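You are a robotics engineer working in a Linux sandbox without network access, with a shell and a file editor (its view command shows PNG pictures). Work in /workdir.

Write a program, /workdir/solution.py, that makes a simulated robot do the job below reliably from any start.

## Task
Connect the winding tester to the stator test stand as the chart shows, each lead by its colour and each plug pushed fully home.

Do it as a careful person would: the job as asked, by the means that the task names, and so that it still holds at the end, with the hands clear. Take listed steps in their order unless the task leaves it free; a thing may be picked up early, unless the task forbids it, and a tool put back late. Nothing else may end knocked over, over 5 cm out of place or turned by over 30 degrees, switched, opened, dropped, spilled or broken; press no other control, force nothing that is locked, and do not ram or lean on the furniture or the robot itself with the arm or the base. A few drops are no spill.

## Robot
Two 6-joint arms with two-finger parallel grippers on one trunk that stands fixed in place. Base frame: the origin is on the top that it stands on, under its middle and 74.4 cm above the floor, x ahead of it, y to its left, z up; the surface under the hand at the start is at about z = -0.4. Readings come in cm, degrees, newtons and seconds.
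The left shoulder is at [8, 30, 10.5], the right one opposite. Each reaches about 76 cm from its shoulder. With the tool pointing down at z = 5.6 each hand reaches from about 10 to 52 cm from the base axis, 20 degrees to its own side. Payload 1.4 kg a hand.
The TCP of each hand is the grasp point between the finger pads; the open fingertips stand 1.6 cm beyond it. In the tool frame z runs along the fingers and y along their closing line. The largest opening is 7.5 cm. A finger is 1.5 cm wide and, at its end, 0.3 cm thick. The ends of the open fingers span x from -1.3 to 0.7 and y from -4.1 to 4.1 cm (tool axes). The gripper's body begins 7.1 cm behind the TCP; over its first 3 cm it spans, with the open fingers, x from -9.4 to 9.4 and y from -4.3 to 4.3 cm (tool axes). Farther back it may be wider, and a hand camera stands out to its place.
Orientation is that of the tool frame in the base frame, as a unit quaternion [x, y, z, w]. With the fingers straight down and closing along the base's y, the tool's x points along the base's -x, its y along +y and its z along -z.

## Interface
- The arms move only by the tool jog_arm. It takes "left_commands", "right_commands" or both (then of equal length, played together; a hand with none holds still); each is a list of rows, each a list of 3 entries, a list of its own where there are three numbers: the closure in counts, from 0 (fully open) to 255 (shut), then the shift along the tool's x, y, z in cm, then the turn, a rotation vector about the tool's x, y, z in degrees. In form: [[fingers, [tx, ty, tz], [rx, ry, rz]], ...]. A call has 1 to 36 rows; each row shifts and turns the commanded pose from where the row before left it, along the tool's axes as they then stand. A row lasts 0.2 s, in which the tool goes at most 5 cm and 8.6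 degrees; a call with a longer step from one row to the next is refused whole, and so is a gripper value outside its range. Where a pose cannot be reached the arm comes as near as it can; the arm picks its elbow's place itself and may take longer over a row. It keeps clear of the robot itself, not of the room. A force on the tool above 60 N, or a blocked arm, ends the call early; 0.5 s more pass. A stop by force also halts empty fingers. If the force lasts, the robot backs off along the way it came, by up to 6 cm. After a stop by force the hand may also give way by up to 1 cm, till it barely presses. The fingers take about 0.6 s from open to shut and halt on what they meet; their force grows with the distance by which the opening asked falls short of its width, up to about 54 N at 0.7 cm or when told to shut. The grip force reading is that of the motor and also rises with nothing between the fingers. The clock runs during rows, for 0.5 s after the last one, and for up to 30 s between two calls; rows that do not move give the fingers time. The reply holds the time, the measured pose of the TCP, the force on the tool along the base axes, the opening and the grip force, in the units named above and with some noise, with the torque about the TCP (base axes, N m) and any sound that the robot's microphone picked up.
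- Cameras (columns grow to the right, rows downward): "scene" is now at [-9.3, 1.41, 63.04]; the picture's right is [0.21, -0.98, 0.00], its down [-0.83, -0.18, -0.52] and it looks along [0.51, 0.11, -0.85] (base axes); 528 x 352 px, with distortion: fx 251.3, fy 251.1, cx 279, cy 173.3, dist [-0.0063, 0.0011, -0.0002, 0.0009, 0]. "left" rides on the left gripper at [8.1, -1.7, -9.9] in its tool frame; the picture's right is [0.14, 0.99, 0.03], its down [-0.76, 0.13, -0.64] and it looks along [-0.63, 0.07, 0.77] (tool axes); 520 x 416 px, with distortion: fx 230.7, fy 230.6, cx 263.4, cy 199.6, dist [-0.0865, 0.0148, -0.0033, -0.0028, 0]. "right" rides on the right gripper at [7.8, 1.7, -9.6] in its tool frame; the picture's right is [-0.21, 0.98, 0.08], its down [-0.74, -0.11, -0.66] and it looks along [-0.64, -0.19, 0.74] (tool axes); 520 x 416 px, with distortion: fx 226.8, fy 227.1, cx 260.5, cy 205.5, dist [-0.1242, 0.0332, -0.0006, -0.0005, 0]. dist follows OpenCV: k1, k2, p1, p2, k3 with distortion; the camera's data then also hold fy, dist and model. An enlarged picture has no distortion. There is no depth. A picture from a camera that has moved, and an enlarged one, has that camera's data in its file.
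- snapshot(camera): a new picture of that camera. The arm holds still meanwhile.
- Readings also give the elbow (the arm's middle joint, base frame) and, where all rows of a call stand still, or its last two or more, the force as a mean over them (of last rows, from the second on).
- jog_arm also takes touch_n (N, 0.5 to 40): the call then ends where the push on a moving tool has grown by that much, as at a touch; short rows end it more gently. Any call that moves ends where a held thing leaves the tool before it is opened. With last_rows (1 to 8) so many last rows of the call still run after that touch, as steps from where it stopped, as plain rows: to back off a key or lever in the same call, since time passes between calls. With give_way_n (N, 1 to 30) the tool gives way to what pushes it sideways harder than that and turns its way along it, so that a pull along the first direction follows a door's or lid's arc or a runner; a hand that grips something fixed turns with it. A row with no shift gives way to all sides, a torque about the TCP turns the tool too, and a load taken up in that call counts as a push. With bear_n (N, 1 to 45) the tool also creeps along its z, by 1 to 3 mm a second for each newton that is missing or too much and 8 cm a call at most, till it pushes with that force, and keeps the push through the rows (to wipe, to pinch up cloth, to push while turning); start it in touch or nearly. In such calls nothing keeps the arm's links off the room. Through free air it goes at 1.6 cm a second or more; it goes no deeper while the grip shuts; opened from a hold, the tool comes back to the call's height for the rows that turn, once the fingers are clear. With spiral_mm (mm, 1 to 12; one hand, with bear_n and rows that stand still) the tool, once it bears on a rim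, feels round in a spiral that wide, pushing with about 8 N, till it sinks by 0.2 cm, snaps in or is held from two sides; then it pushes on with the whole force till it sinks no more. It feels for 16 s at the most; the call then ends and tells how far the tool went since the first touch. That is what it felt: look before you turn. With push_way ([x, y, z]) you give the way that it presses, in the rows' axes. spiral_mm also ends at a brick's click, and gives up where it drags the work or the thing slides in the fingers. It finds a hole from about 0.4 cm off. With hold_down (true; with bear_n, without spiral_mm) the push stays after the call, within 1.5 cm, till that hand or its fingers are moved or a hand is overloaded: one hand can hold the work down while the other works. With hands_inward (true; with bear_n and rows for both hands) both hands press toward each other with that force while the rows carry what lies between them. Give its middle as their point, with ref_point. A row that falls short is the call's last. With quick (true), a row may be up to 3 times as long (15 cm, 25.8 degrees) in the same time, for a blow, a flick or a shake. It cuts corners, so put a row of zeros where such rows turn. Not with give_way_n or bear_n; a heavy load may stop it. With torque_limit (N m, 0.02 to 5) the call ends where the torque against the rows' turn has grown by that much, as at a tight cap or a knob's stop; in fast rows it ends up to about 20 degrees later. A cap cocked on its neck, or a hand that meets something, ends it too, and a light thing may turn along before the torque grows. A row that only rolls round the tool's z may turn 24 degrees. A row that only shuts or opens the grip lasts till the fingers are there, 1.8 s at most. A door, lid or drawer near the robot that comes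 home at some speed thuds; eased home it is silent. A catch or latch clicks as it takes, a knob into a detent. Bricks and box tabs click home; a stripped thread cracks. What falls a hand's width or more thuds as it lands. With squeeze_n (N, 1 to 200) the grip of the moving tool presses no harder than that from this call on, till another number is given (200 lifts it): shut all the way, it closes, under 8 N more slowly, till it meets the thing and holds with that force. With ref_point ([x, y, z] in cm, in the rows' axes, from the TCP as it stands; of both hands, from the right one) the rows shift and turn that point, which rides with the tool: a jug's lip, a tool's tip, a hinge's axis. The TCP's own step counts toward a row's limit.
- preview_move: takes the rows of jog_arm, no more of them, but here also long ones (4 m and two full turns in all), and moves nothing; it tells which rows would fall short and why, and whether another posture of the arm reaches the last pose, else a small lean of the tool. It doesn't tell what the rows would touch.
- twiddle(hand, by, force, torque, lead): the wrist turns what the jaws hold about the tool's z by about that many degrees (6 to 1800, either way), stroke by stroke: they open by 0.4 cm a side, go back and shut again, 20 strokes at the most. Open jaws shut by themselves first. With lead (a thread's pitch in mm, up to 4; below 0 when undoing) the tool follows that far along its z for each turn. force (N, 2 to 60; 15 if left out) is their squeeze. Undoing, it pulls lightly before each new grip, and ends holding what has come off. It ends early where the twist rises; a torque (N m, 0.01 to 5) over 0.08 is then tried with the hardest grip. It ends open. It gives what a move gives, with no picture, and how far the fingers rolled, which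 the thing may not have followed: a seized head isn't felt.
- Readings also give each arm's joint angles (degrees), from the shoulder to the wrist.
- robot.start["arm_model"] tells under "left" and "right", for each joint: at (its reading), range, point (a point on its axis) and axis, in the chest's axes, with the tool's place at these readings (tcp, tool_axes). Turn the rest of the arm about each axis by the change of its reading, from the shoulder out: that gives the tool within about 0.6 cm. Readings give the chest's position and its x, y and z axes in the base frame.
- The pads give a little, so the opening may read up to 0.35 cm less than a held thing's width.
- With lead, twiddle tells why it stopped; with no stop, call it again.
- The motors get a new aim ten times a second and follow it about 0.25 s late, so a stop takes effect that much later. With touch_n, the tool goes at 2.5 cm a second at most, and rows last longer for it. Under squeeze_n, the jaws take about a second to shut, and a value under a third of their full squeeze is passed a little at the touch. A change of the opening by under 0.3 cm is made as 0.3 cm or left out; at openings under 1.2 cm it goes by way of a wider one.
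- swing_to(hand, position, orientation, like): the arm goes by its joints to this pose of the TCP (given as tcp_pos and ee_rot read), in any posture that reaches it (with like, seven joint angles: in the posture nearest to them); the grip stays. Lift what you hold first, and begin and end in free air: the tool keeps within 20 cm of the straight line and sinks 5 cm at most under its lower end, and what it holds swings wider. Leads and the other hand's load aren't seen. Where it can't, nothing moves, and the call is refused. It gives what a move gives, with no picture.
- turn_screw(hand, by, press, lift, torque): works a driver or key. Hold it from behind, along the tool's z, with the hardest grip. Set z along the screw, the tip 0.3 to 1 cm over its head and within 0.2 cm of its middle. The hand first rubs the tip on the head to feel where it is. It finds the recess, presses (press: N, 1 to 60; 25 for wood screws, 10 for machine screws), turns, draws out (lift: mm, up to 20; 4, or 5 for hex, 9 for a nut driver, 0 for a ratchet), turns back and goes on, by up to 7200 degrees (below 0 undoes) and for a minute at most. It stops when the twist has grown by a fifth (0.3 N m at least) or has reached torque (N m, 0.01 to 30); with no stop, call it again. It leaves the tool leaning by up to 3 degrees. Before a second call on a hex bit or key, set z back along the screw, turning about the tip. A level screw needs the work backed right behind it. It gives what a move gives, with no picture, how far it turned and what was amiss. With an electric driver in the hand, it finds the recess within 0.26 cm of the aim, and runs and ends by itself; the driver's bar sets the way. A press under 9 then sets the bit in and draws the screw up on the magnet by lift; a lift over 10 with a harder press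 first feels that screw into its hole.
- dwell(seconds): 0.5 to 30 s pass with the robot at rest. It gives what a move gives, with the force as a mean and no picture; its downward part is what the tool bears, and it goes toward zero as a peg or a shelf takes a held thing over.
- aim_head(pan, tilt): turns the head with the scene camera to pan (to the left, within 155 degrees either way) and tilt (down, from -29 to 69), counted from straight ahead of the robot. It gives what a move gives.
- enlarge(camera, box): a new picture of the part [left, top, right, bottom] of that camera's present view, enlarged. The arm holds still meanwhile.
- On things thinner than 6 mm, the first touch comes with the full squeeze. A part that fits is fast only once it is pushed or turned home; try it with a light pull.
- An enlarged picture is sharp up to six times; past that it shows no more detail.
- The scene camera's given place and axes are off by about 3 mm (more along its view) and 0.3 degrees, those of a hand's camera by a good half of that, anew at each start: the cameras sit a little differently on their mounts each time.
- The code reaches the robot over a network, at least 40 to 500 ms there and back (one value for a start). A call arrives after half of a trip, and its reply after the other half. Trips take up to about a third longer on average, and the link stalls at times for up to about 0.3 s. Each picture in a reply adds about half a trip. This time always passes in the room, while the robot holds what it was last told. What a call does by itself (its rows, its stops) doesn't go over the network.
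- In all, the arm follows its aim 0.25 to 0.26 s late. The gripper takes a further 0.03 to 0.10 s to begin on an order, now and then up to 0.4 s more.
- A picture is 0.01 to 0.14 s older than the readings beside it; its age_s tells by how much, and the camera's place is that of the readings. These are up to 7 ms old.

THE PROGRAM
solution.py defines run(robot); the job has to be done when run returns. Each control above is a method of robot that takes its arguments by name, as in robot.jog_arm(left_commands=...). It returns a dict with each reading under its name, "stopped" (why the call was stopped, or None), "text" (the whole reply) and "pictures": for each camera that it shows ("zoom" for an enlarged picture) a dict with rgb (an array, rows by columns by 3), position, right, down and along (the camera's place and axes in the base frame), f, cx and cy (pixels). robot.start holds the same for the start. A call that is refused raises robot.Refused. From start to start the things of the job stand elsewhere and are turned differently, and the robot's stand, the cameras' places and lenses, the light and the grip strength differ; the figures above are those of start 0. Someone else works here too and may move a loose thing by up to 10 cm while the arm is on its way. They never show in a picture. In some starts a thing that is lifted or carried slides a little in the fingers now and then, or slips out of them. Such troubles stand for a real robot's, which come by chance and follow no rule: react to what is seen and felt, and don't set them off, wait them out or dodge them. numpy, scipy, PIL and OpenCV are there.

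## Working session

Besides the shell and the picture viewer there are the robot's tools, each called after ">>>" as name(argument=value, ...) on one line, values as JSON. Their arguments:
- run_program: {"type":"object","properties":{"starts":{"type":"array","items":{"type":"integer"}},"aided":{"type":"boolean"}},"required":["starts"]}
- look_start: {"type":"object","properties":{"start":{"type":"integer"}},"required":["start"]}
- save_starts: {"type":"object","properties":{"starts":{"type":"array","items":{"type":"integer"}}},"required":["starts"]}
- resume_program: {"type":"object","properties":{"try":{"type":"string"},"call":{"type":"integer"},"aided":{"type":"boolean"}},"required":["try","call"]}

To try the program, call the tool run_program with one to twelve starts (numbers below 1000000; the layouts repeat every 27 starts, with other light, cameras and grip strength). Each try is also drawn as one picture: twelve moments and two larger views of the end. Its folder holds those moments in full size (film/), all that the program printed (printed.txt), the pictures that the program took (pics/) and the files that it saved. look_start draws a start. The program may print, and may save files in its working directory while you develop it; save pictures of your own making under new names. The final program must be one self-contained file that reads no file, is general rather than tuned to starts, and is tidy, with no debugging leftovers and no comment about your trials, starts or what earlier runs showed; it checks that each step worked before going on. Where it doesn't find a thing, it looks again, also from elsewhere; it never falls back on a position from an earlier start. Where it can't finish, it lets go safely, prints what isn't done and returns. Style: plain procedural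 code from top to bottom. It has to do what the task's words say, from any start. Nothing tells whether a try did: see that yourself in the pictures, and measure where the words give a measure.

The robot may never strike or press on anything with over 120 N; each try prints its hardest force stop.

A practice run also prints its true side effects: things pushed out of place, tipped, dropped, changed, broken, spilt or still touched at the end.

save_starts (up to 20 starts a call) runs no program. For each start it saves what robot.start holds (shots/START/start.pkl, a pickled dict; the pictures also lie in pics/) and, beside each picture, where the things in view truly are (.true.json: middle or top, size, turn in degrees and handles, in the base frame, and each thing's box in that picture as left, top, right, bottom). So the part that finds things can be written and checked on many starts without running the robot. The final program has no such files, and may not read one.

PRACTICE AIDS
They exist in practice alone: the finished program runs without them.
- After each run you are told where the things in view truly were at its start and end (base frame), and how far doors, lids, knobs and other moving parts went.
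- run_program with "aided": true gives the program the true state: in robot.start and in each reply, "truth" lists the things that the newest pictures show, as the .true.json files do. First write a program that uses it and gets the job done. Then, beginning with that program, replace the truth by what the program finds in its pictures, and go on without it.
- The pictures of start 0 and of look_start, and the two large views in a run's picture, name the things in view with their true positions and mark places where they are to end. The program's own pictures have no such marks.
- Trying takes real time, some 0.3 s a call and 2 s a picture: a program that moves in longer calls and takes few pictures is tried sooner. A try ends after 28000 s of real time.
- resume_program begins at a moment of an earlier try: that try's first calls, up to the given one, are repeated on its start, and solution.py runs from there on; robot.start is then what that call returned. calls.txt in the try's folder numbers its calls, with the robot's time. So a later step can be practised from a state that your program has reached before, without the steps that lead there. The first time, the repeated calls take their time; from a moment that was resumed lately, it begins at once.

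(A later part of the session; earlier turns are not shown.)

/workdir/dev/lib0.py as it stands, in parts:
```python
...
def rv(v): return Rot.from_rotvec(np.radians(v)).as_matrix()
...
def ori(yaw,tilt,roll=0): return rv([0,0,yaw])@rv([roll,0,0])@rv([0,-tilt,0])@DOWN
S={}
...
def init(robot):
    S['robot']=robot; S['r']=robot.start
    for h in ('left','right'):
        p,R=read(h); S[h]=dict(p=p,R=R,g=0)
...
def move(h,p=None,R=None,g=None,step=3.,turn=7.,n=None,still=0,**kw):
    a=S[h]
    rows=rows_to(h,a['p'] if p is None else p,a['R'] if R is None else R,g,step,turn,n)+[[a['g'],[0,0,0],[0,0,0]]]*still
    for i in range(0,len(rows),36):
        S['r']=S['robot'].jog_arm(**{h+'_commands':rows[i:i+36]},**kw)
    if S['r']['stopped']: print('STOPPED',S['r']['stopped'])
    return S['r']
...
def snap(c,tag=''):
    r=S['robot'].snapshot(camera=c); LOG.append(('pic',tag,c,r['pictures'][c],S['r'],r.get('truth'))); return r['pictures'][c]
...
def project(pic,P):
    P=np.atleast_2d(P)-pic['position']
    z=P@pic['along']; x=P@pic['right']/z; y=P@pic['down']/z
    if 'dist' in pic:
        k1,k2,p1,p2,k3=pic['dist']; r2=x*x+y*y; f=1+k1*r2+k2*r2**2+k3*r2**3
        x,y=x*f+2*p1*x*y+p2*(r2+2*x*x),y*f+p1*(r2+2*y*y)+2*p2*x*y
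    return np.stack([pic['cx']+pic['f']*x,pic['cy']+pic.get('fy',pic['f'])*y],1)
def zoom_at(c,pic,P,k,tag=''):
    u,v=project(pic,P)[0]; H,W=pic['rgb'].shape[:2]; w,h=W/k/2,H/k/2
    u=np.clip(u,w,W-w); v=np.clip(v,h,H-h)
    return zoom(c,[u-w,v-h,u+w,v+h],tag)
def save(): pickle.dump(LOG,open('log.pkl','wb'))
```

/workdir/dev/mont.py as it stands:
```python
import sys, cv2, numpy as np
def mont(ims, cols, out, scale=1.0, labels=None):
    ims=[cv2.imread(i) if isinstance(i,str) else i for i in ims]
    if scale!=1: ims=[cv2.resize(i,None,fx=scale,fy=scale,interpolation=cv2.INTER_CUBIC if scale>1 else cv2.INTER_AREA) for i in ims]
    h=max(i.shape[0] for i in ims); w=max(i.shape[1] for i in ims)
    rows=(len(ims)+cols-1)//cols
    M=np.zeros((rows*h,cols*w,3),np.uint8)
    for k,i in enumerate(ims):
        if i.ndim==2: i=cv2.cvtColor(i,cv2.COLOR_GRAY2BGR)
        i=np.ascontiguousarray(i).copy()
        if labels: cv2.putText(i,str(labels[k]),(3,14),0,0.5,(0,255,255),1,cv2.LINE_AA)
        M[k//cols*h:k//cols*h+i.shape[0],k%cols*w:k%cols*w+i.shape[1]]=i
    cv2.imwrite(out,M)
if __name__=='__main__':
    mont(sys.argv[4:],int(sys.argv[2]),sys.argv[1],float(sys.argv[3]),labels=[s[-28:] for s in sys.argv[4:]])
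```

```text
truly, at the end (base frame, cm): red test lead middle [30.3, 10.3, 0.2]; red plug middle [32.5, 36.1, 0.2], turned -110.0 degrees; red plug middle [28.4, -15.6, 0.2], turned -76.0 degrees; yellow test lead middle [20.5, 9.0, -0.1]; yellow plug middle [20.8, 30.9, 0.2], turned -46.0 degrees; yellow plug middle [9.5, -12.6, 0.2], turned -156.0 degrees; blue test lead middle [33.7, 17.7, 0.0]; blue plug middle [27.3, 39.9, 0.2], turned -21.0 degrees; blue plug middle [34.7, -4.5, 0.2], turned 103.0 degrees; black test lead middle [24.1, 18.5, -0.2]; black plug middle [25.0, 44.5, 0.2], turned -145.0 degrees; black plug middle [23.3, -7.5, 0.2], turned -67.0 degrees; green test lead middle [30.0, 2.0, 0.2]; green plug middle [39.5, 25.0, 0.2], turned 173.0 degrees; green plug middle [24.2, -22.2, 0.2], turned -31.0 degrees; phase separator middle [29.9, 60.7, 4.5], turned -94.0 degrees
         t1.8 cmd[24. 37. 16.] err[0.57 0.15 0.22] rot[ 0.57 -1.1   0.85] q[-20.9 -16.  108.9  75.8  90.2  -0.1] F[1.7, -0.4, 2.2] w7.5
         t3.8 cmd[ 24. -37.  16.] err[ 0.31 -0.14  0.12] rot[-0.5  -0.76 -0.97] q[-21.1 -16.2 109.2  76.1  90.2  -0.2] F[1.9, -0.2, 2.3] w7.5
         t11.2 cmd[30. 13.  9.] err[-0.53  0.44 -0.19] rot[ 0.43  1.22 -0.64] q[ 35.    1.4 110.7  56.7  98.1  33.6] F[-3.05, 2.98, -1.6] w7.5
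         t13.2 cmd[31. 13.  4.] err[ 0.14 -0.37  0.46] rot[-0.47 -0.06  0.05] q[ 34.5   6.1 115.9  45.2  98.1  33.7] F[-0.1, -1.09, 1.71] w7.5
         t15.4 cmd[31. 20.  4.] err[-0.13  0.07 -0.14] rot[0.64 0.75 0.43] q[ 22.1  -0.8 124.6  43.2  96.1  21.8] F[3.66, -2.64, 0.85] w7.5
         t18.0 cmd[31.  6.  4.] err[-0.39  0.38  0.  ] rot[-0.38  0.18 -0.63] q[ 43.7  14.4 107.   47.5  99.8  42.2] F[-3.0, 3.89, -1.44] w7.5
         t20.2 cmd[27. 13.  5.] err[ 0.12 -0.69 -0.06] rot[-0.29  0.04 -1.11] q[ 39.8   0.7 120.1  51.1 102.4  57.9] F[2.15, -3.16, 0.8] w7.5
         t22.9 cmd[27. 13.  5.] err[-0.01 -0.1  -0.06] rot[0.82 0.17 0.83] q[ 39.5  -1.2 122.5  45.3  95.6  19.5] F[2.56, -3.28, 0.9] w7.5
         t25.3 cmd[30. 13.  5.] err[-0.21  0.15 -0.1 ] rot[ 0.11 -0.69 -0.92] q[ 31.2  14.2 105.9  59.3  90.5  30.3] F[-3.67, 2.01, -0.96] w7.5
         t32.2 cmd[ 30. -21.   9.] err[-0.12 -0.12  0.41] rot[0.41 0.18 0.4 ] q[ 20.1  -7.4 117.7  55.6  94.6  19.3] F[0.04, -1.27, 1.75] w7.5
         t34.2 cmd[ 31. -21.   4.] err[0.09 0.22 0.4 ] rot[ 0.55 -0.06  0.19] q[ 19.9  -2.5 124.9  43.1  94.6  19.3] F[0.1, 0.79, 1.69] w7.5
         t36.4 cmd[ 31. -14.   4.] err[-0.17 -0.18  0.01] rot[0.54 0.05 0.3 ] q[ 32.3   4.1 119.2  43.6  97.3  31.1] F[-3.13, -3.33, -1.41] w7.5
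         t39.0 cmd[ 31. -28.   4.] err[-0.08 -0.03  0.15] rot[-0.41  0.99 -0.4 ] q[  4.7  -5.1 128.   43.2  91.6   4.9] F[4.39, 1.34, 1.02] w7.5
         t41.2 cmd[ 27. -21.   5.] err[ 0.67 -0.03  0.19] rot[ 0.3  -0.68 -1.05] q[ 22.4 -11.3 130.8  44.6  90.9   3.4] F[4.18, 1.06, 1.17] w7.5
         t44.0 cmd[ 27. -21.   5.] err[-0.   -0.03  0.08] rot[ 0.73 -0.4   0.71] q[ 22.8 -11.2 130.8  48.6  99.5  41.3] F[-1.57, -2.45, -1.04] w7.5
         t46.4 cmd[ 30. -21.   5.] err[-0.2  -0.   -0.04] rot[-0.57 -0.46  0.  ] q[ 18.1   7.6 113.8  58.4  90.7  18.1] F[-4.73, -0.1, -1.5] w7.5

start 14: the program ran to its end; ended at 50 s after 45 calls; force stops 0; side effects: none; picture: runs/005_start14/film.png
truly, at the start (base frame, cm): red test lead middle [33.7, -1.5, 0.5]; red plug middle [44.2, 22.2, 0.6], turned 135.0 degrees; red plug middle [25.3, -26.1, 0.6], turned -62.0 degrees; yellow test lead middle [21.2, 2.9, 0.5]; yellow plug middle [29.7, 22.2, 1.2], turned -57.0 degrees; yellow plug middle [14.9, -21.2, 0.6], turned -54.0 degrees; blue test lead middle [37.8, -4.8, 0.3]; blue plug middle [49.8, 18.0, 0.6], turned 43.0 degrees; blue plug middle [28.0, -28.8, 0.6], turned 124.0 degrees; black test lead middle [27.1, -7.7, 0.2]; black plug middle [25.0, 17.2, 0.6], turned -67.0 degrees; black plug middle [20.8, -32.2, 0.6], turned -169.0 degrees; green test lead middle [33.0, -16.7, 0.2]; green plug middle [36.0, 9.1, 0.6], turned 97.0 degrees; green plug middle [35.8, -41.0, 0.6], turned 132.0 degrees; stator test stand middle [44.9, -26.4, 7.0], turned -92.0 degrees
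truly, at the end (base frame, cm): red test lead middle [33.7, -1.5, 0.5]; red plug middle [44.2, 22.2, 0.6], turned 135.0 degrees; red plug middle [25.3, -26.1, 0.6], turned -62.0 degrees; yellow test lead middle [21.2, 2.9, 0.5]; yellow plug middle [29.8, 22.2, 1.2], turned -61.0 degrees; yellow plug middle [14.9, -21.2, 0.6], turned -52.0 degrees; blue test lead middle [37.8, -4.8, 0.3]; blue plug middle [49.8, 18.0, 0.6], turned 43.0 degrees; blue plug middle [28.0, -28.8, 0.6], turned 124.0 degrees; black test lead middle [27.1, -7.7, 0.2]; black plug middle [25.0, 17.2, 0.6], turned -72.0 degrees; black plug middle [20.8, -32.2, 0.6], turned -169.0 degrees; green test lead middle [33.0, -16.7, 0.2]; green plug middle [36.0, 9.1, 0.6], turned 97.0 degrees; green plug middle [35.8, -41.0, 0.6], turned 132.0 degrees; phase separator middle [34.0, 47.7, 4.7], turned -104.0 degrees
         t2.0 cmd[24. 37. 16.] err[ 0.51 -0.1   0.29] rot[ 0.19 -0.58  0.13] q[-20.4 -15.6 108.4  76.6  89.9  -0.3] F[3.8, -0.9, 2.9] w7.5
         t4.5 cmd[ 24. -37.  16.] err[ 0.63 -0.1   0.13] rot[-0.92 -0.7  -1.36] q[-20.4 -15.7 108.9  75.8  90.8   0.8] F[2.7, -0.6, 2.2] w7.5
         t11.6 cmd[30. 13.  9.] err[-0.78  0.51 -0.13] rot[ 0.16  1.11 -0.33] q[ 35.2   0.7 111.2  56.7  98.   34. ] F[-3.2, 3.13, -1.97] w7.5
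         t13.5 cmd[31. 13.  4.] err[-0.27 -0.26  0.59] rot[-0.71 -0.17  0.14] q[ 34.7   5.  116.8  45.2  98.   34. ] F[-0.6, -1.26, 1.48] w7.5
         t15.7 cmd[31. 20.  4.] err[-0.21 -0.12  0.06] rot[0.51 0.75 0.53] q[ 22.4  -1.  124.3  43.7  96.   22.2] F[3.39, -2.45, 0.78] w7.5
         t18.2 cmd[31.  6.  4.] err[-0.1   0.07  0.23] rot[-0.75 -0.06 -0.45] q[ 43.7  14.7 106.   47.6  99.7  42.4] F[-3.15, 4.04, -0.77] w7.5
         t20.4 cmd[27. 13.  5.] err[ 0.1  -0.9  -0.08] rot[-0.59  0.33 -1.02] q[ 40.1   1.1 119.8  51.2 102.3  58.3] F[2.51, -3.43, 0.35] w7.5
         t23.2 cmd[27. 13.  5.] err[-0.09 -0.07 -0.1 ] rot[0.81 0.52 0.47] q[ 39.4  -1.1 122.4  45.6  95.3  19.2] F[2.2, -3.34, 0.5] w7.5
         t25.5 cmd[30. 13.  5.] err[-0.25  0.12  0.04] rot[ 0.23 -0.69 -1.03] q[ 31.4  14.1 105.8  59.7  90.5  30.2] F[-4.46, 2.17, -1.39] w7.5
         t32.4 cmd[ 30. -21.   9.] err[0.13 0.05 0.54] rot[ 0.65 -0.29  0.32] q[ 20.3  -7.4 117.5  55.2  94.6  19.4] F[0.87, -0.31, 2.38] w7.5
         t34.3 cmd[ 31. -21.   4.] err[-0.07  0.22  0.43] rot[ 0.57 -0.17  0.07] q[ 20.   -2.9 125.4  43.   94.6  19.5] F[-0.49, 1.22, 1.91] w7.5
         t36.4 cmd[ 31. -14.   4.] err[-0.21 -0.15  0.05] rot[ 0.74 -0.06  0.56] q[ 32.3   3.8 119.4  43.5  97.2  30.9] F[-3.46, -2.86, -1.51] w7.5
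         t38.9 cmd[ 31. -28.   4.] err[-0.02 -0.22  0.07] rot[-0.61  0.75 -0.66] q[  4.4  -5.2 128.2  42.8  91.8   4.7] F[3.98, 0.61, 1.04] w7.5
         t41.0 cmd[ 27. -21.   5.] err[ 0.61 -0.09  0.08] rot[ 0.04 -0.86 -0.61] q[ 22.7 -11.3 131.1  44.4  91.2   3. ] F[3.81, 1.21, 0.71] w7.5
         t43.8 cmd[ 27. -21.   5.] err[-0.   -0.02 -0.09] rot[ 0.54 -0.37  0.46] q[ 23.  -11.1 131.1  48.4  99.8  41.6] F[-2.34, -2.29, -1.1] w7.5
         t46.1 cmd[ 30. -21.   5.] err[-0.19 -0.12 -0.13] rot[-0.8  -0.69 -0.11] q[ 18.    7.4 114.3  57.9  91.   18.1] F[-3.95, -0.13, -1.5] w7.5

start 22: the program ran to its end; ended at 52 s after 45 calls; force stops 0; side effects: none; picture: runs/005_start22/film.png
truly, at the start (base frame, cm): red test lead middle [39.6, 1.3, -0.3]; red plug middle [49.0, 25.6, -0.1], turned 154.0 degrees; red plug middle [32.0, -23.5, -0.1], turned -103.0 degrees; yellow test lead middle [21.4, 6.7, -0.5]; yellow plug middle [25.2, 30.5, -0.1], turned -28.0 degrees; yellow plug middle [14.8, -16.0, -0.1], turned -91.0 degrees; blue test lead middle [36.7, -14.8, -0.5]; blue plug middle [44.7, 9.5, -0.1], turned -121.0 degrees; blue plug middle [30.7, -40.2, -0.1], turned -1.0 degrees; black test lead middle [31.0, -5.1, -0.5]; black plug middle [31.0, 19.8, -0.1], turned -175.0 degrees; black plug middle [20.4, -27.2, -0.1], turned -116.0 degrees; green test lead middle [32.3, -10.0, -0.3]; green plug middle [36.2, 14.7, -0.1], turned -51.0 degrees; green plug middle [22.9, -31.9, -0.1], turned -134.0 degrees; stator test stand middle [45.6, -25.8, 6.1], turned -113.0 degrees
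truly, at the end (base frame, cm): red test lead middle [39.6, 1.3, -0.3]; red plug middle [49.0, 25.6, -0.1], turned 154.0 degrees; red plug middle [32.0, -23.5, -0.1], turned -103.0 degrees; yellow test lead middle [21.4, 6.7, -0.5]; yellow plug middle [25.2, 30.5, -0.1], turned -28.0 degrees; yellow plug middle [14.8, -16.0, -0.1], turned -91.0 degrees; blue test lead middle [36.7, -14.8, -0.5]; blue plug middle [44.7, 9.5, -0.1], turned -121.0 degrees; blue plug middle [30.7, -40.2, -0.1], turned -1.0 degrees; black test lead middle [31.0, -5.1, -0.5]; black plug middle [31.0, 19.8, -0.1], turned -175.0 degrees; black plug middle [20.4, -27.2, -0.1], turned -116.0 degrees; green test lead middle [32.3, -10.0, -0.3]; green plug middle [36.2, 14.7, -0.1], turned -51.0 degrees; green plug middle [22.9, -31.9, -0.1], turned -134.0 degrees; phase separator middle [35.4, 49.4, 3.9], turned -105.0 degrees
         t1.9 cmd[24. 37. 16.] err[0.64 0.21 0.15] rot[ 0.37 -0.56  0.74] q[-21.  -15.3 108.5  76.1  90.2  -0.2] F[2.3, 0.1, 2.5] w7.49
         t3.8 cmd[ 24. -37.  16.] err[ 0.61 -0.17  0.16] rot[-0.42 -0.89 -0.84] q[-21.  -15.6 108.8  75.9  90.   -0.2] F[2.5, 0.1, 1.7] w7.49
         t11.8 cmd[30. 13.  9.] err[-0.63  0.34 -0.24] rot[ 0.14  1.45 -0.21] q[ 35.1   1.5 110.7  56.8  97.9  34. ] F[-3.26, 3.39, -1.81] w7.49
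         t14.0 cmd[31. 13.  4.] err[-0.11 -0.34  0.43] rot[-0.7   0.07  0.02] q[ 34.6   5.7 116.4  45.2  97.9  33.8] F[-0.48, -0.95, 1.61] w7.49
         t16.3 cmd[31. 20.  4.] err[ 0.03 -0.2   0.  ] rot[0.64 0.75 0.43] q[ 22.4  -0.4 123.8  43.6  96.1  22. ] F[3.71, -2.34, 0.8] w7.49
         t19.0 cmd[31.  6.  4.] err[-0.22  0.17  0.22] rot[-0.74  0.05 -0.56] q[ 43.7  14.5 106.3  47.7  99.7  42.2] F[-3.17, 4.4, -1.04] w7.49
         t21.3 cmd[27. 13.  5.] err[ 0.13 -0.56  0.09] rot[-0.54 -0.01 -0.92] q[ 39.5   0.2 120.3  51.1 102.4  57.7] F[2.38, -3.03, 0.69] w7.49
         t24.2 cmd[27. 13.  5.] err[-0.06  0.   -0.18] rot[0.75 0.63 0.21] q[ 39.3  -1.1 122.5  45.3  95.2  18.9] F[2.81, -4.06, 0.66] w7.49
         t26.7 cmd[30. 13.  5.] err[-0.3   0.21  0.07] rot[ 0.23 -0.8  -1.03] q[ 31.3  13.8 106.   59.6  90.6  30.3] F[-4.76, 2.08, -1.0] w7.49
         t33.8 cmd[ 30. -21.   9.] err[-0.2   0.03  0.36] rot[0.42 0.41 0.29] q[ 20.4  -7.4 117.8  55.6  94.5  19.7] F[-0.41, -1.17, 0.8] w7.49
         t35.9 cmd[ 31. -21.   4.] err[-0.06  0.34  0.35] rot[ 0.7   0.07 -0.02] q[ 20.2  -2.6 125.1  43.2  94.5  19.8] F[0.0, 0.93, 1.56] w7.49
         t38.2 cmd[ 31. -14.   4.] err[-0.34  0.05 -0.04] rot[0.64 0.07 0.43] q[ 32.7   4.  119.4  43.6  97.3  31.6] F[-3.16, -3.13, -1.61] w7.49
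         t40.9 cmd[ 31. -28.   4.] err[-0.07 -0.07 -0.1 ] rot[-0.51  0.86 -0.53] q[  4.7  -5.  128.5  42.5  91.8   5. ] F[3.98, 0.97, 0.84] w7.49
         t43.2 cmd[ 27. -21.   5.] err[0.66 0.05 0.01] rot[ 0.06 -0.84 -0.86] q[ 22.9 -11.1 131.1  44.2  91.2   3.6] F[4.0, 1.38, 0.73] w7.49
         t46.1 cmd[ 27. -21.   5.] err[-0.16  0.04 -0.21] rot[0.42 0.11 0.19] q[ 23.2 -10.8 131.1  48.5  99.8  42.1] F[-2.21, -2.38, -1.69] w7.49
         t48.6 cmd[ 30. -21.   5.] err[-0.18 -0.11 -0.12] rot[-0.34 -0.57 -0.34] q[ 17.7   7.3 114.3  57.9  90.5  18.1] F[-4.23, -0.45, -1.47] w7.49

start 23: the program ran to its end; ended at 43 s after 45 calls; force stops 0; side effects: none; picture: runs/005_start23/film.png
truly, at the start (base frame, cm): red test lead middle [30.5, 0.5, -0.6]; red plug middle [27.6, 26.3, -0.3], turned 176.0 degrees; red plug middle [33.5, -25.3, -0.3], turned 154.0 degrees; yellow test lead middle [27.6, -16.5, -0.6]; yellow plug middle [18.3, 7.7, -0.3], turned 166.0 degrees; yellow plug middle [36.9, -40.8, -0.3], turned -135.0 degrees; blue test lead middle [38.5, 3.0, -0.5]; blue plug middle [38.6, 28.9, -0.3], turned 172.0 degrees; blue plug middle [35.0, -22.7, -0.3], turned -42.0 degrees; black test lead middle [25.3, -2.9, -0.6]; black plug middle [23.4, 22.2, -0.3], turned -153.0 degrees; black plug middle [26.2, -27.2, -0.3], turned -151.0 degrees; green test lead middle [37.2, -11.3, -0.5]; green plug middle [31.8, 12.9, -0.3], turned 10.0 degrees; green plug middle [41.7, -35.1, -0.3], turned -128.0 degrees; stator test stand middle [53.2, -15.6, 5.9], turned -95.0 degrees
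truly, at the end (base frame, cm): red test lead middle [30.5, 0.5, -0.6]; red plug middle [27.6, 26.3, -0.3], turned 176.0 degrees; red plug middle [33.5, -25.3, -0.3], turned 154.0 degrees; yellow test lead middle [27.6, -16.5, -0.6]; yellow plug middle [18.3, 7.7, -0.3], turned 166.0 degrees; yellow plug middle [36.9, -40.8, -0.3], turned -135.0 degrees; blue test lead middle [38.5, 3.0, -0.5]; blue plug middle [38.6, 28.9, -0.3], turned 172.0 degrees; blue plug middle [35.0, -22.7, -0.3], turned -42.0 degrees; black test lead middle [25.3, -2.9, -0.6]; black plug middle [23.4, 22.2, -0.3], turned -153.0 degrees; black plug middle [26.2, -27.2, -0.3], turned -151.0 degrees; green test lead middle [37.2, -11.3, -0.5]; green plug middle [31.8, 12.9, -0.3], turned 10.0 degrees; green plug middle [41.7, -35.1, -0.3], turned -128.0 degrees; phase separator middle [22.6, 47.5, 3.6], turned -83.0 degrees
         t2.0 cmd[24. 37. 16.] err[0.37 0.15 0.36] rot[ 0.54 -0.75  0.5 ] q[-21.  -15.9 108.5  76.6  90.2  -0.5] F[3.3, 0.1, 2.9] w7.5
         t3.8 cmd[ 24. -37.  16.] err[0.21 0.21 0.45] rot[-0.39 -0.54 -0.49] q[-20.4 -16.2 108.5  77.1  90.2   0. ] F[2.7, -0.8, 2.1] w7.5
         t8.9 cmd[30. 13.  9.] err[-0.52  0.41 -0.24] rot[ 0.39  1.11 -0.3 ] q[ 35.1   1.5 110.6  56.6  98.2  34. ] F[-2.75, 3.01, -1.65] w7.5
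         t10.6 cmd[31. 13.  4.] err[-0.07 -0.37  0.61] rot[-0.45 -0.29 -0.06] q[ 34.8   5.5 116.2  45.4  98.2  33.9] F[-0.8, -0.9, 1.69] w7.5
         t12.5 cmd[31. 20.  4.] err[-0.21 -0.31 -0.25] rot[0.54 0.64 0.3 ] q[ 22.9  -0.6 124.7  42.9  96.1  22.3] F[3.78, -2.78, 0.8] w7.5
         t14.8 cmd[31.  6.  4.] err[-0.31  0.18  0.12] rot[-0.61 -0.06 -0.66] q[ 43.8  14.5 106.6  47.5  99.8  42.3] F[-3.23, 4.26, -1.34] w7.5
         t16.6 cmd[27. 13.  5.] err[-0.03 -0.42 -0.19] rot[-0.33  0.26 -1.1 ] q[ 39.6   0.3 120.9  50.9 102.4  57.6] F[2.11, -3.24, 0.29] w7.5
         t19.2 cmd[27. 13.  5.] err[-0.   -0.02 -0.21] rot[0.54 0.21 0.32] q[ 39.3  -1.3 122.9  44.9  95.3  18.9] F[2.79, -3.72, 1.04] w7.5
         t21.2 cmd[30. 13.  5.] err[-0.15  0.22 -0.11] rot[-0.   -0.8  -0.92] q[ 31.   14.1 106.1  59.2  90.4  30.1] F[-4.69, 1.91, -1.11] w7.5
         t27.5 cmd[ 30. -21.   9.] err[-0.22  0.1   0.35] rot[ 0.39 -0.06  0.51] q[ 20.8  -7.7 118.2  55.2  94.9  19.7] F[-0.14, -0.66, 1.53] w7.5
         t29.1 cmd[ 31. -21.   4.] err[-0.04  0.35  0.56] rot[ 0.42 -0.4   0.29] q[ 20.4  -2.9 125.1  43.2  94.9  19.6] F[-0.59, 0.53, 2.08] w7.5
         t31.1 cmd[ 31. -14.   4.] err[-0.26 -0.02 -0.02] rot[ 0.39 -0.06  0.51] q[ 32.8   4.1 119.2  43.8  97.6  31.4] F[-3.91, -3.03, -1.26] w7.5
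         t33.4 cmd[ 31. -28.   4.] err[ 0.12 -0.41  0.05] rot[-0.61  0.86 -0.66] q[  4.   -4.8 127.9  42.8  91.7   4.3] F[4.83, 0.29, 0.71] w7.5
         t35.3 cmd[ 27. -21.   5.] err[ 0.66 -0.02  0.19] rot[ 0.1  -0.62 -0.48] q[ 22.6 -11.  130.6  44.8  90.9   3. ] F[3.77, 2.07, 0.86] w7.5
         t37.8 cmd[ 27. -21.   5.] err[0.11 0.01 0.04] rot[ 0.45 -0.12  0.55] q[ 22.9 -10.7 130.5  48.7  99.7  41.5] F[-0.52, -1.66, -0.93] w7.5
         t39.9 cmd[ 30. -21.   5.] err[-0.27 -0.19 -0.03] rot[-0.23 -0.46 -0.34] q[ 17.5   7.2 114.2  58.3  90.3  17.8] F[-4.64, -0.55, -1.29] w7.5
```

```bash
cd /workdir; python3 dev/mont.py view/m1.png 3 1 $(ls runs/005_start11/pics/*zoom.png) $(ls runs/005_start11/pics/*left.png | sed -n 3p)  $(ls runs/005_start11/pics/*right.png | sed -n 3p) $(ls runs/005_start11/pics/*scene.png | tail -1)
```

```text
(no output)
```

View /workdir/view/m1.png

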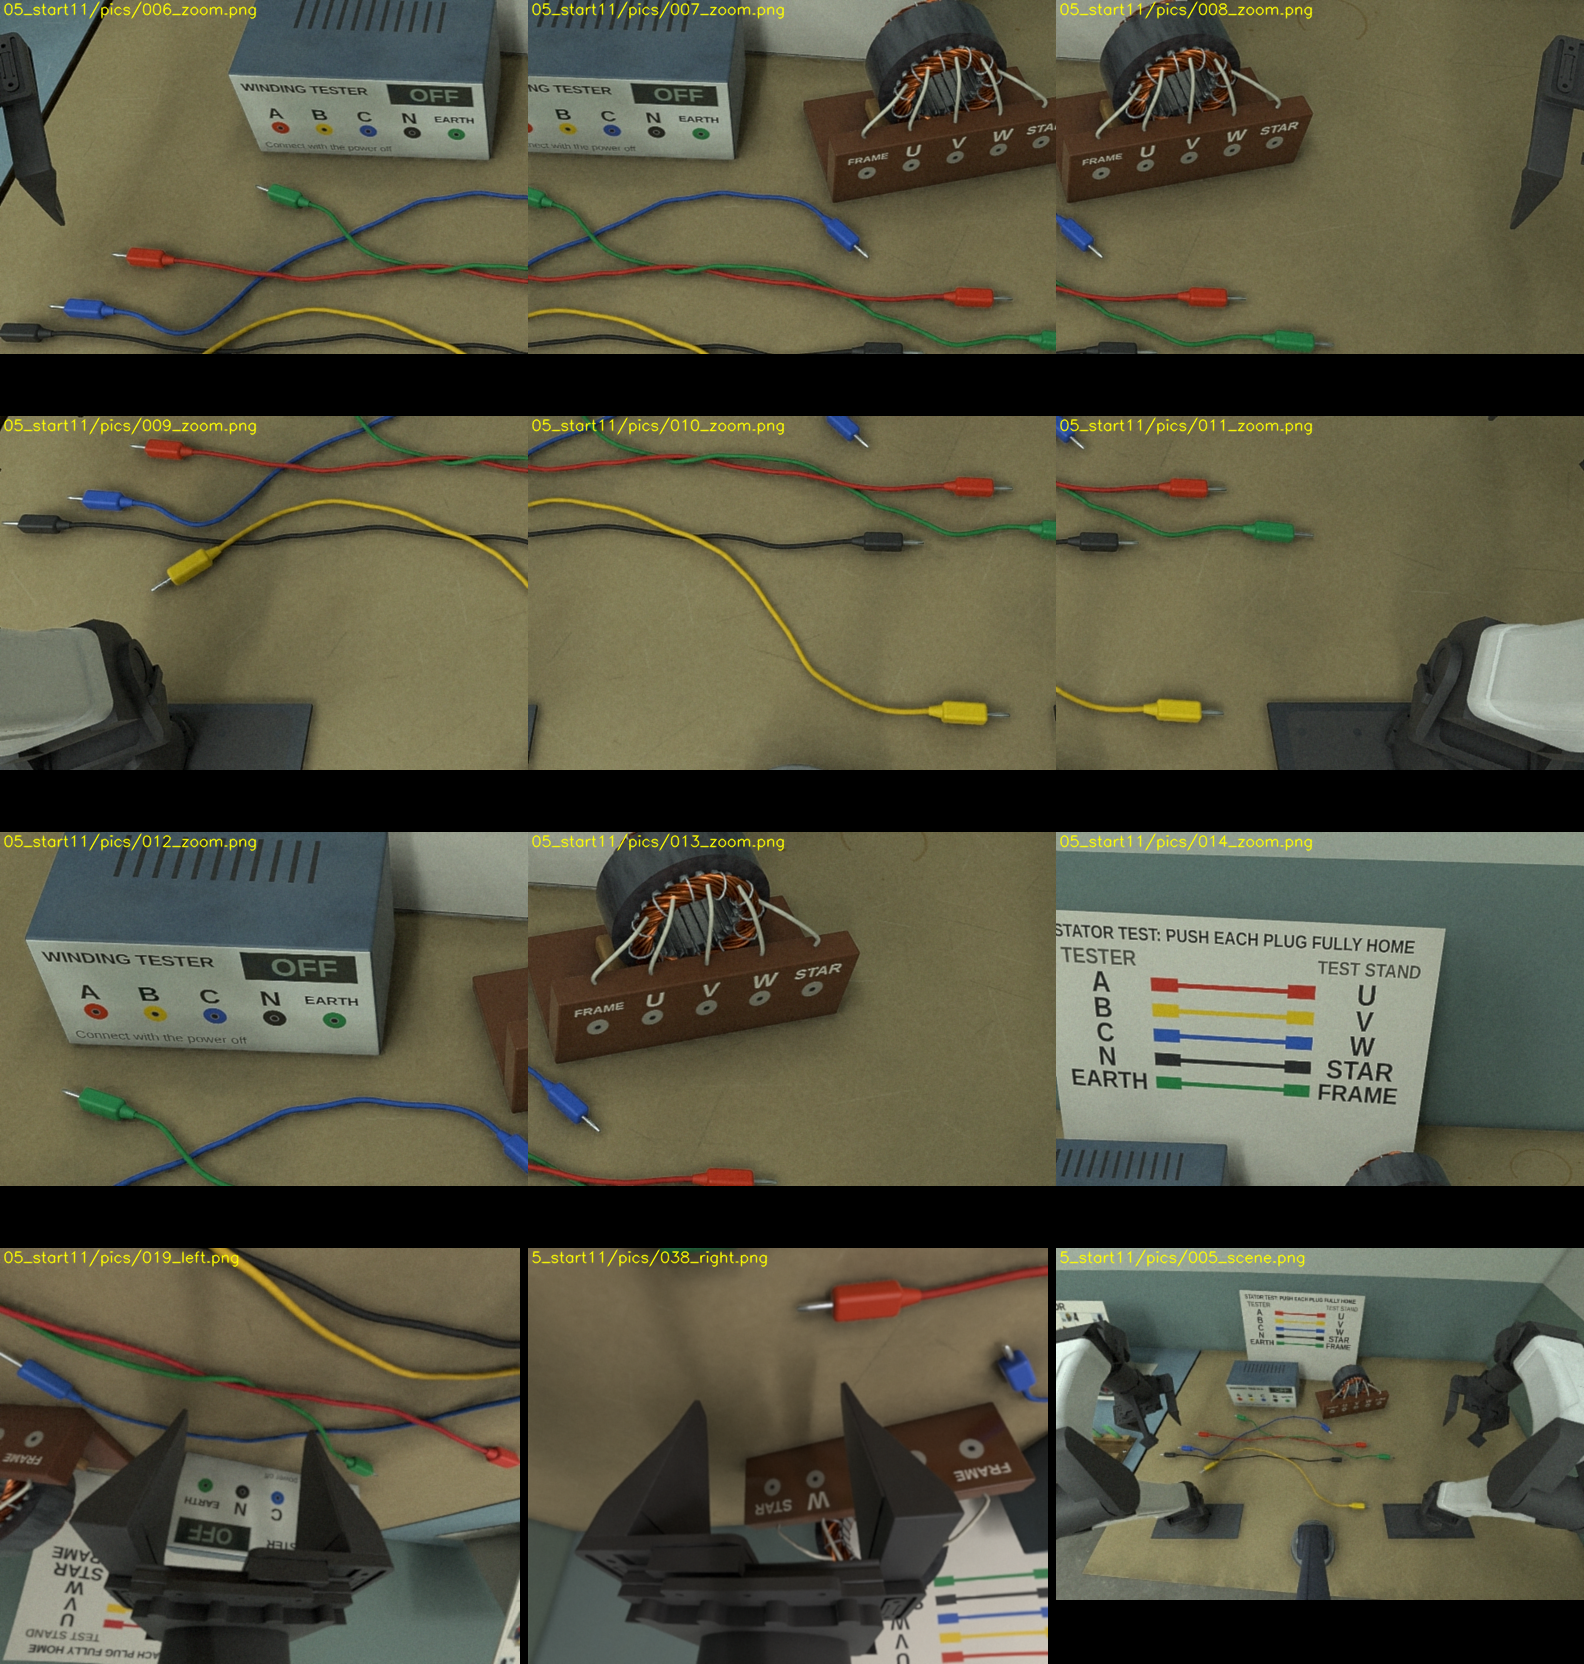

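```bash
cd /workdir; cat > dev/a2.py <<'E'
import pickle,sys,json,os
sys.path.insert(0,'dev')
from lib0 import *; from mont import mont
ims=[]
for s in (4,5,11,23):
    L=pickle.load(open(f'runs/005_start{s}/log.pkl','rb'))
    T={}
    for l in L:
        if l[0]!='state' and l[5]:
            for t in (l[5]['things'] if isinstance(l[5],dict) else l[5]): T[t['name']]=t
    for nm,tag in (('winding tester','tester'),('stator test stand','stand')):
        if nm not in T: print('no',s,nm); continue
        t=T[nm]; pic=[l[3] for l in L if l[1]==tag][0]
        print(s,{k:v for k,v in t.items() if k!='box'})
        a=np.radians(t['yaw']); u=np.array([np.cos(a),np.sin(a),0]); n=np.array([-u[1],u[0],0])
        sc=t['size'][0]/23.1
        o=np.array(t['centre'])-n*t['size'][1]/2; o[2]=t['foot_top_z'][0]
        U,V=np.meshgrid(np.arange(-13,13,1/30),np.arange(12,-1,-1/30))
        P=o+sc*(U[...,None]*u+V[...,None]*np.array([0,0,1]))
        uv=project(pic,P.reshape(-1,3)).reshape(*U.shape,2).astype(np.float32)
        im=cv2.remap(pic['rgb'][...,::-1],uv[...,0],uv[...,1],cv2.INTER_CUBIC)
        for k in range(0,26,2): cv2.line(im,(30+k*30,0),(30+k*30,400),(0,255,255),1)
        for k in range(0,13,2): cv2.line(im,(0,k*30),(800,k*30),(0,255,255),1)
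        ims.append(im)
mont(ims[:6],2,'view/m1.png')
print(set(T))
E
python3 dev/a2.py
cat > dev/e3.py <<'E'
def run(robot):
    init(robot)
    move('left',[24,37,16],ori(20,10))
    S['r']=robot.aim_head(pan=0,tilt=55)
    p=snap('scene','scene')
    c=p['position']; P=np.array([22,-2,22.])
    v=(c-P)/np.linalg.norm(c-P); z=np.array([0,1,0.]); z-=v*(z@v); z/=np.linalg.norm(z)
    R1=np.array([-v,np.cross(z,-v),z]).T
    move('right',[25,-15,16],ori(45,30))
    move('right',P,R1,g=200,still=4); zoom_at('scene',p,P-z*7,1150/p['f'],'g1')
    move('right',P,R1@rv([0,0,90]),still=4); zoom_at('scene',p,P-z*7,1150/p['f'],'g2')
    move('right',P,R1@rv([0,0,45]),g=0,still=4); zoom_at('scene',p,P-z*4,1500/p['f'],'g3')
    move('right',P,R1,still=4)
    move('right',P,R1@rv([0,0,-90]),still=4); zoom_at('scene',p,P-z*7,1150/p['f'],'g4')
    save()
E
cat dev/lib0.py dev/e3.py > solution.py
```

```text
4 {'name': 'winding tester', 'centre': [48.9, 8.7, 5.4], 'size': [24.0, 13.0, 11.2], 'yaw': -77.0, 'tilt': 1, 'foot_top_z': [-0.4, 11.2]}
no 4 stator test stand
5 {'name': 'winding tester', 'centre': [52.6, 21.0, 4.7], 'size': [23.9, 13.0, 11.2], 'yaw': -100.0, 'tilt': 0, 'foot_top_z': [-0.8, 10.3]}
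5 {'name': 'stator test stand', 'centre': [49.0, -12.3, 6.4], 'size': [23.9, 13.0, 14.6], 'yaw': -93.0, 'tilt': 0, 'foot_top_z': [-0.8, 13.7]}
11 {'name': 'winding tester', 'centre': [50.8, 16.8, 4.8], 'size': [22.7, 12.3, 10.6], 'yaw': -93.0, 'tilt': 0, 'foot_top_z': [-0.5, 10.1]}
11 {'name': 'stator test stand', 'centre': [47.4, -13.2, 6.4], 'size': [22.7, 12.3, 13.8], 'yaw': -77.0, 'tilt': 0, 'foot_top_z': [-0.5, 13.3]}
23 {'name': 'winding tester', 'centre': [49.5, 11.8, 4.3], 'size': [22.4, 12.1, 10.5], 'yaw': -101.0, 'tilt': 0, 'foot_top_z': [-0.9, 9.6]}
no 23 stator test stand
{'blue plug', 'yellow test lead', 'blue test lead', 'phase separator', 'black plug', 'winding tester', 'green test lead', 'green plug', 'yellow plug', 'red plug', 'black test lead', 'red test lead'}
```

View /workdir/view/m1.png

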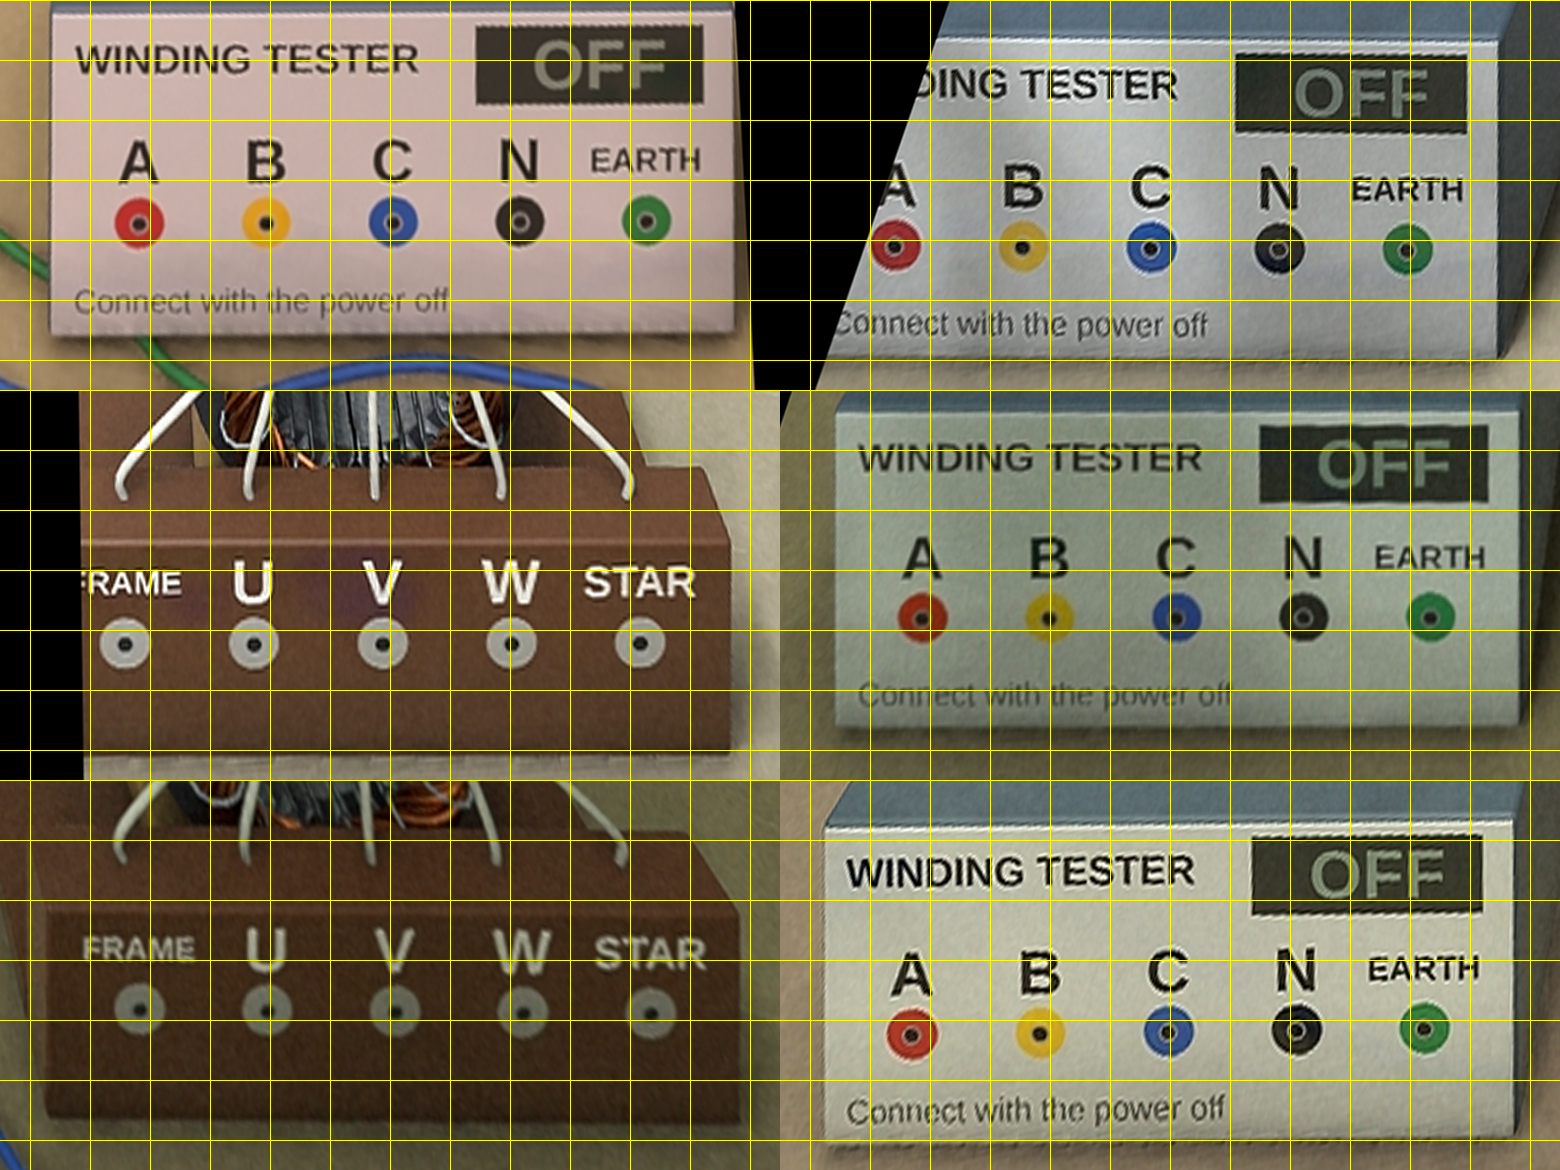

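>>> run_program(starts=[4])

```text
start 4: the program ran to its end; ended at 26 s after 13 calls; force stops 0; side effects: none; picture: runs/006_start4/film.png
truly, at the start (base frame, cm): red test lead middle [29.4, -3.9, -0.1]; red plug middle [29.0, 21.0, 0.3], turned -142.0 degrees; red plug middle [33.3, -28.2, 0.3], turned -13.0 degrees; yellow test lead middle [27.1, -16.7, -0.1]; yellow plug middle [23.5, 9.2, 0.3], turned 112.0 degrees; yellow plug middle [30.7, -42.7, 0.3], turned 109.0 degrees; blue test lead middle [41.4, 1.8, -0.1]; blue plug middle [39.3, 27.5, 0.3], turned 57.0 degrees; blue plug middle [44.5, -24.1, 0.3], turned -13.0 degrees; black test lead middle [17.7, -1.1, -0.1]; black plug middle [17.3, 23.4, 0.3], turned 36.0 degrees; black plug middle [27.5, -24.8, 0.3], turned 10.0 degrees; green test lead middle [38.2, 1.7, 0.0]; green plug middle [43.1, 27.4, 0.3], turned 20.0 degrees; green plug middle [36.2, -24.3, 0.3], turned -175.0 degrees; stator test stand middle [53.1, -20.4, 6.9], turned -86.0 degrees
truly, at the end (base frame, cm): red test lead middle [29.4, -3.9, -0.1]; red plug middle [29.0, 21.0, 0.3], turned -142.0 degrees; yellow test lead middle [27.1, -16.7, -0.1]; yellow plug middle [23.5, 9.2, 0.3], turned 112.0 degrees; yellow plug middle [30.7, -42.7, 0.3], turned 109.0 degrees; blue test lead middle [41.4, 1.8, -0.1]; blue plug middle [39.3, 27.5, 0.3], turned 57.0 degrees; blue plug middle [44.5, -24.1, 0.3], turned -13.0 degrees; black test lead middle [17.7, -1.1, -0.1]; black plug middle [17.3, 23.4, 0.3], turned 36.0 degrees; black plug middle [27.5, -24.8, 0.3], turned 10.0 degrees; green test lead middle [38.2, 1.7, 0.0]; green plug middle [43.1, 27.4, 0.3], turned 20.0 degrees; green plug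 middle [36.2, -24.3, 0.3], turned -175.0 degrees; phase separator middle [24.0, 47.8, 4.6], turned -86.0 degrees; phase separator middle [17.6, 47.4, 4.6], turned -86.0 degrees
```

```bash
cd /workdir; cat > dev/a3.py <<'E'
import pickle,sys,json,os
sys.path.insert(0,'dev')
from lib0 import *; from mont import mont
L=pickle.load(open(f'runs/006_start4/log.pkl','rb'))
ims=[]
for l in L[1:]:
    pic=l[3]; r=l[4]; p=np.array(r['right_tcp_pos']); R=Rot.from_quat(r['right_ee_rot']).as_matrix()
    im=(255*(pic['rgb'][...,::-1]/255.)**0.55).astype(np.uint8); k=1.5
    im=cv2.resize(im,None,fx=k,fy=k,interpolation=cv2.INTER_CUBIC)
    ax=0 if l[1] in('g2','g4') else 1
    if l[1]!='g3':
      for z in range(-20,4,2):
        for x in range(-10,11,2):
            uv=project(pic,p+R[:,2]*z+R[:,ax]*x)[0]*k
            cv2.circle(im,tuple(uv.round().astype(int).tolist()),3 if x==0 and z==0 else 1,(0,0,255),-1)
    ims.append(im)
mont(ims,2,'view/m1.png')
E
python3 dev/a3.py
```

```text
(no output)
```

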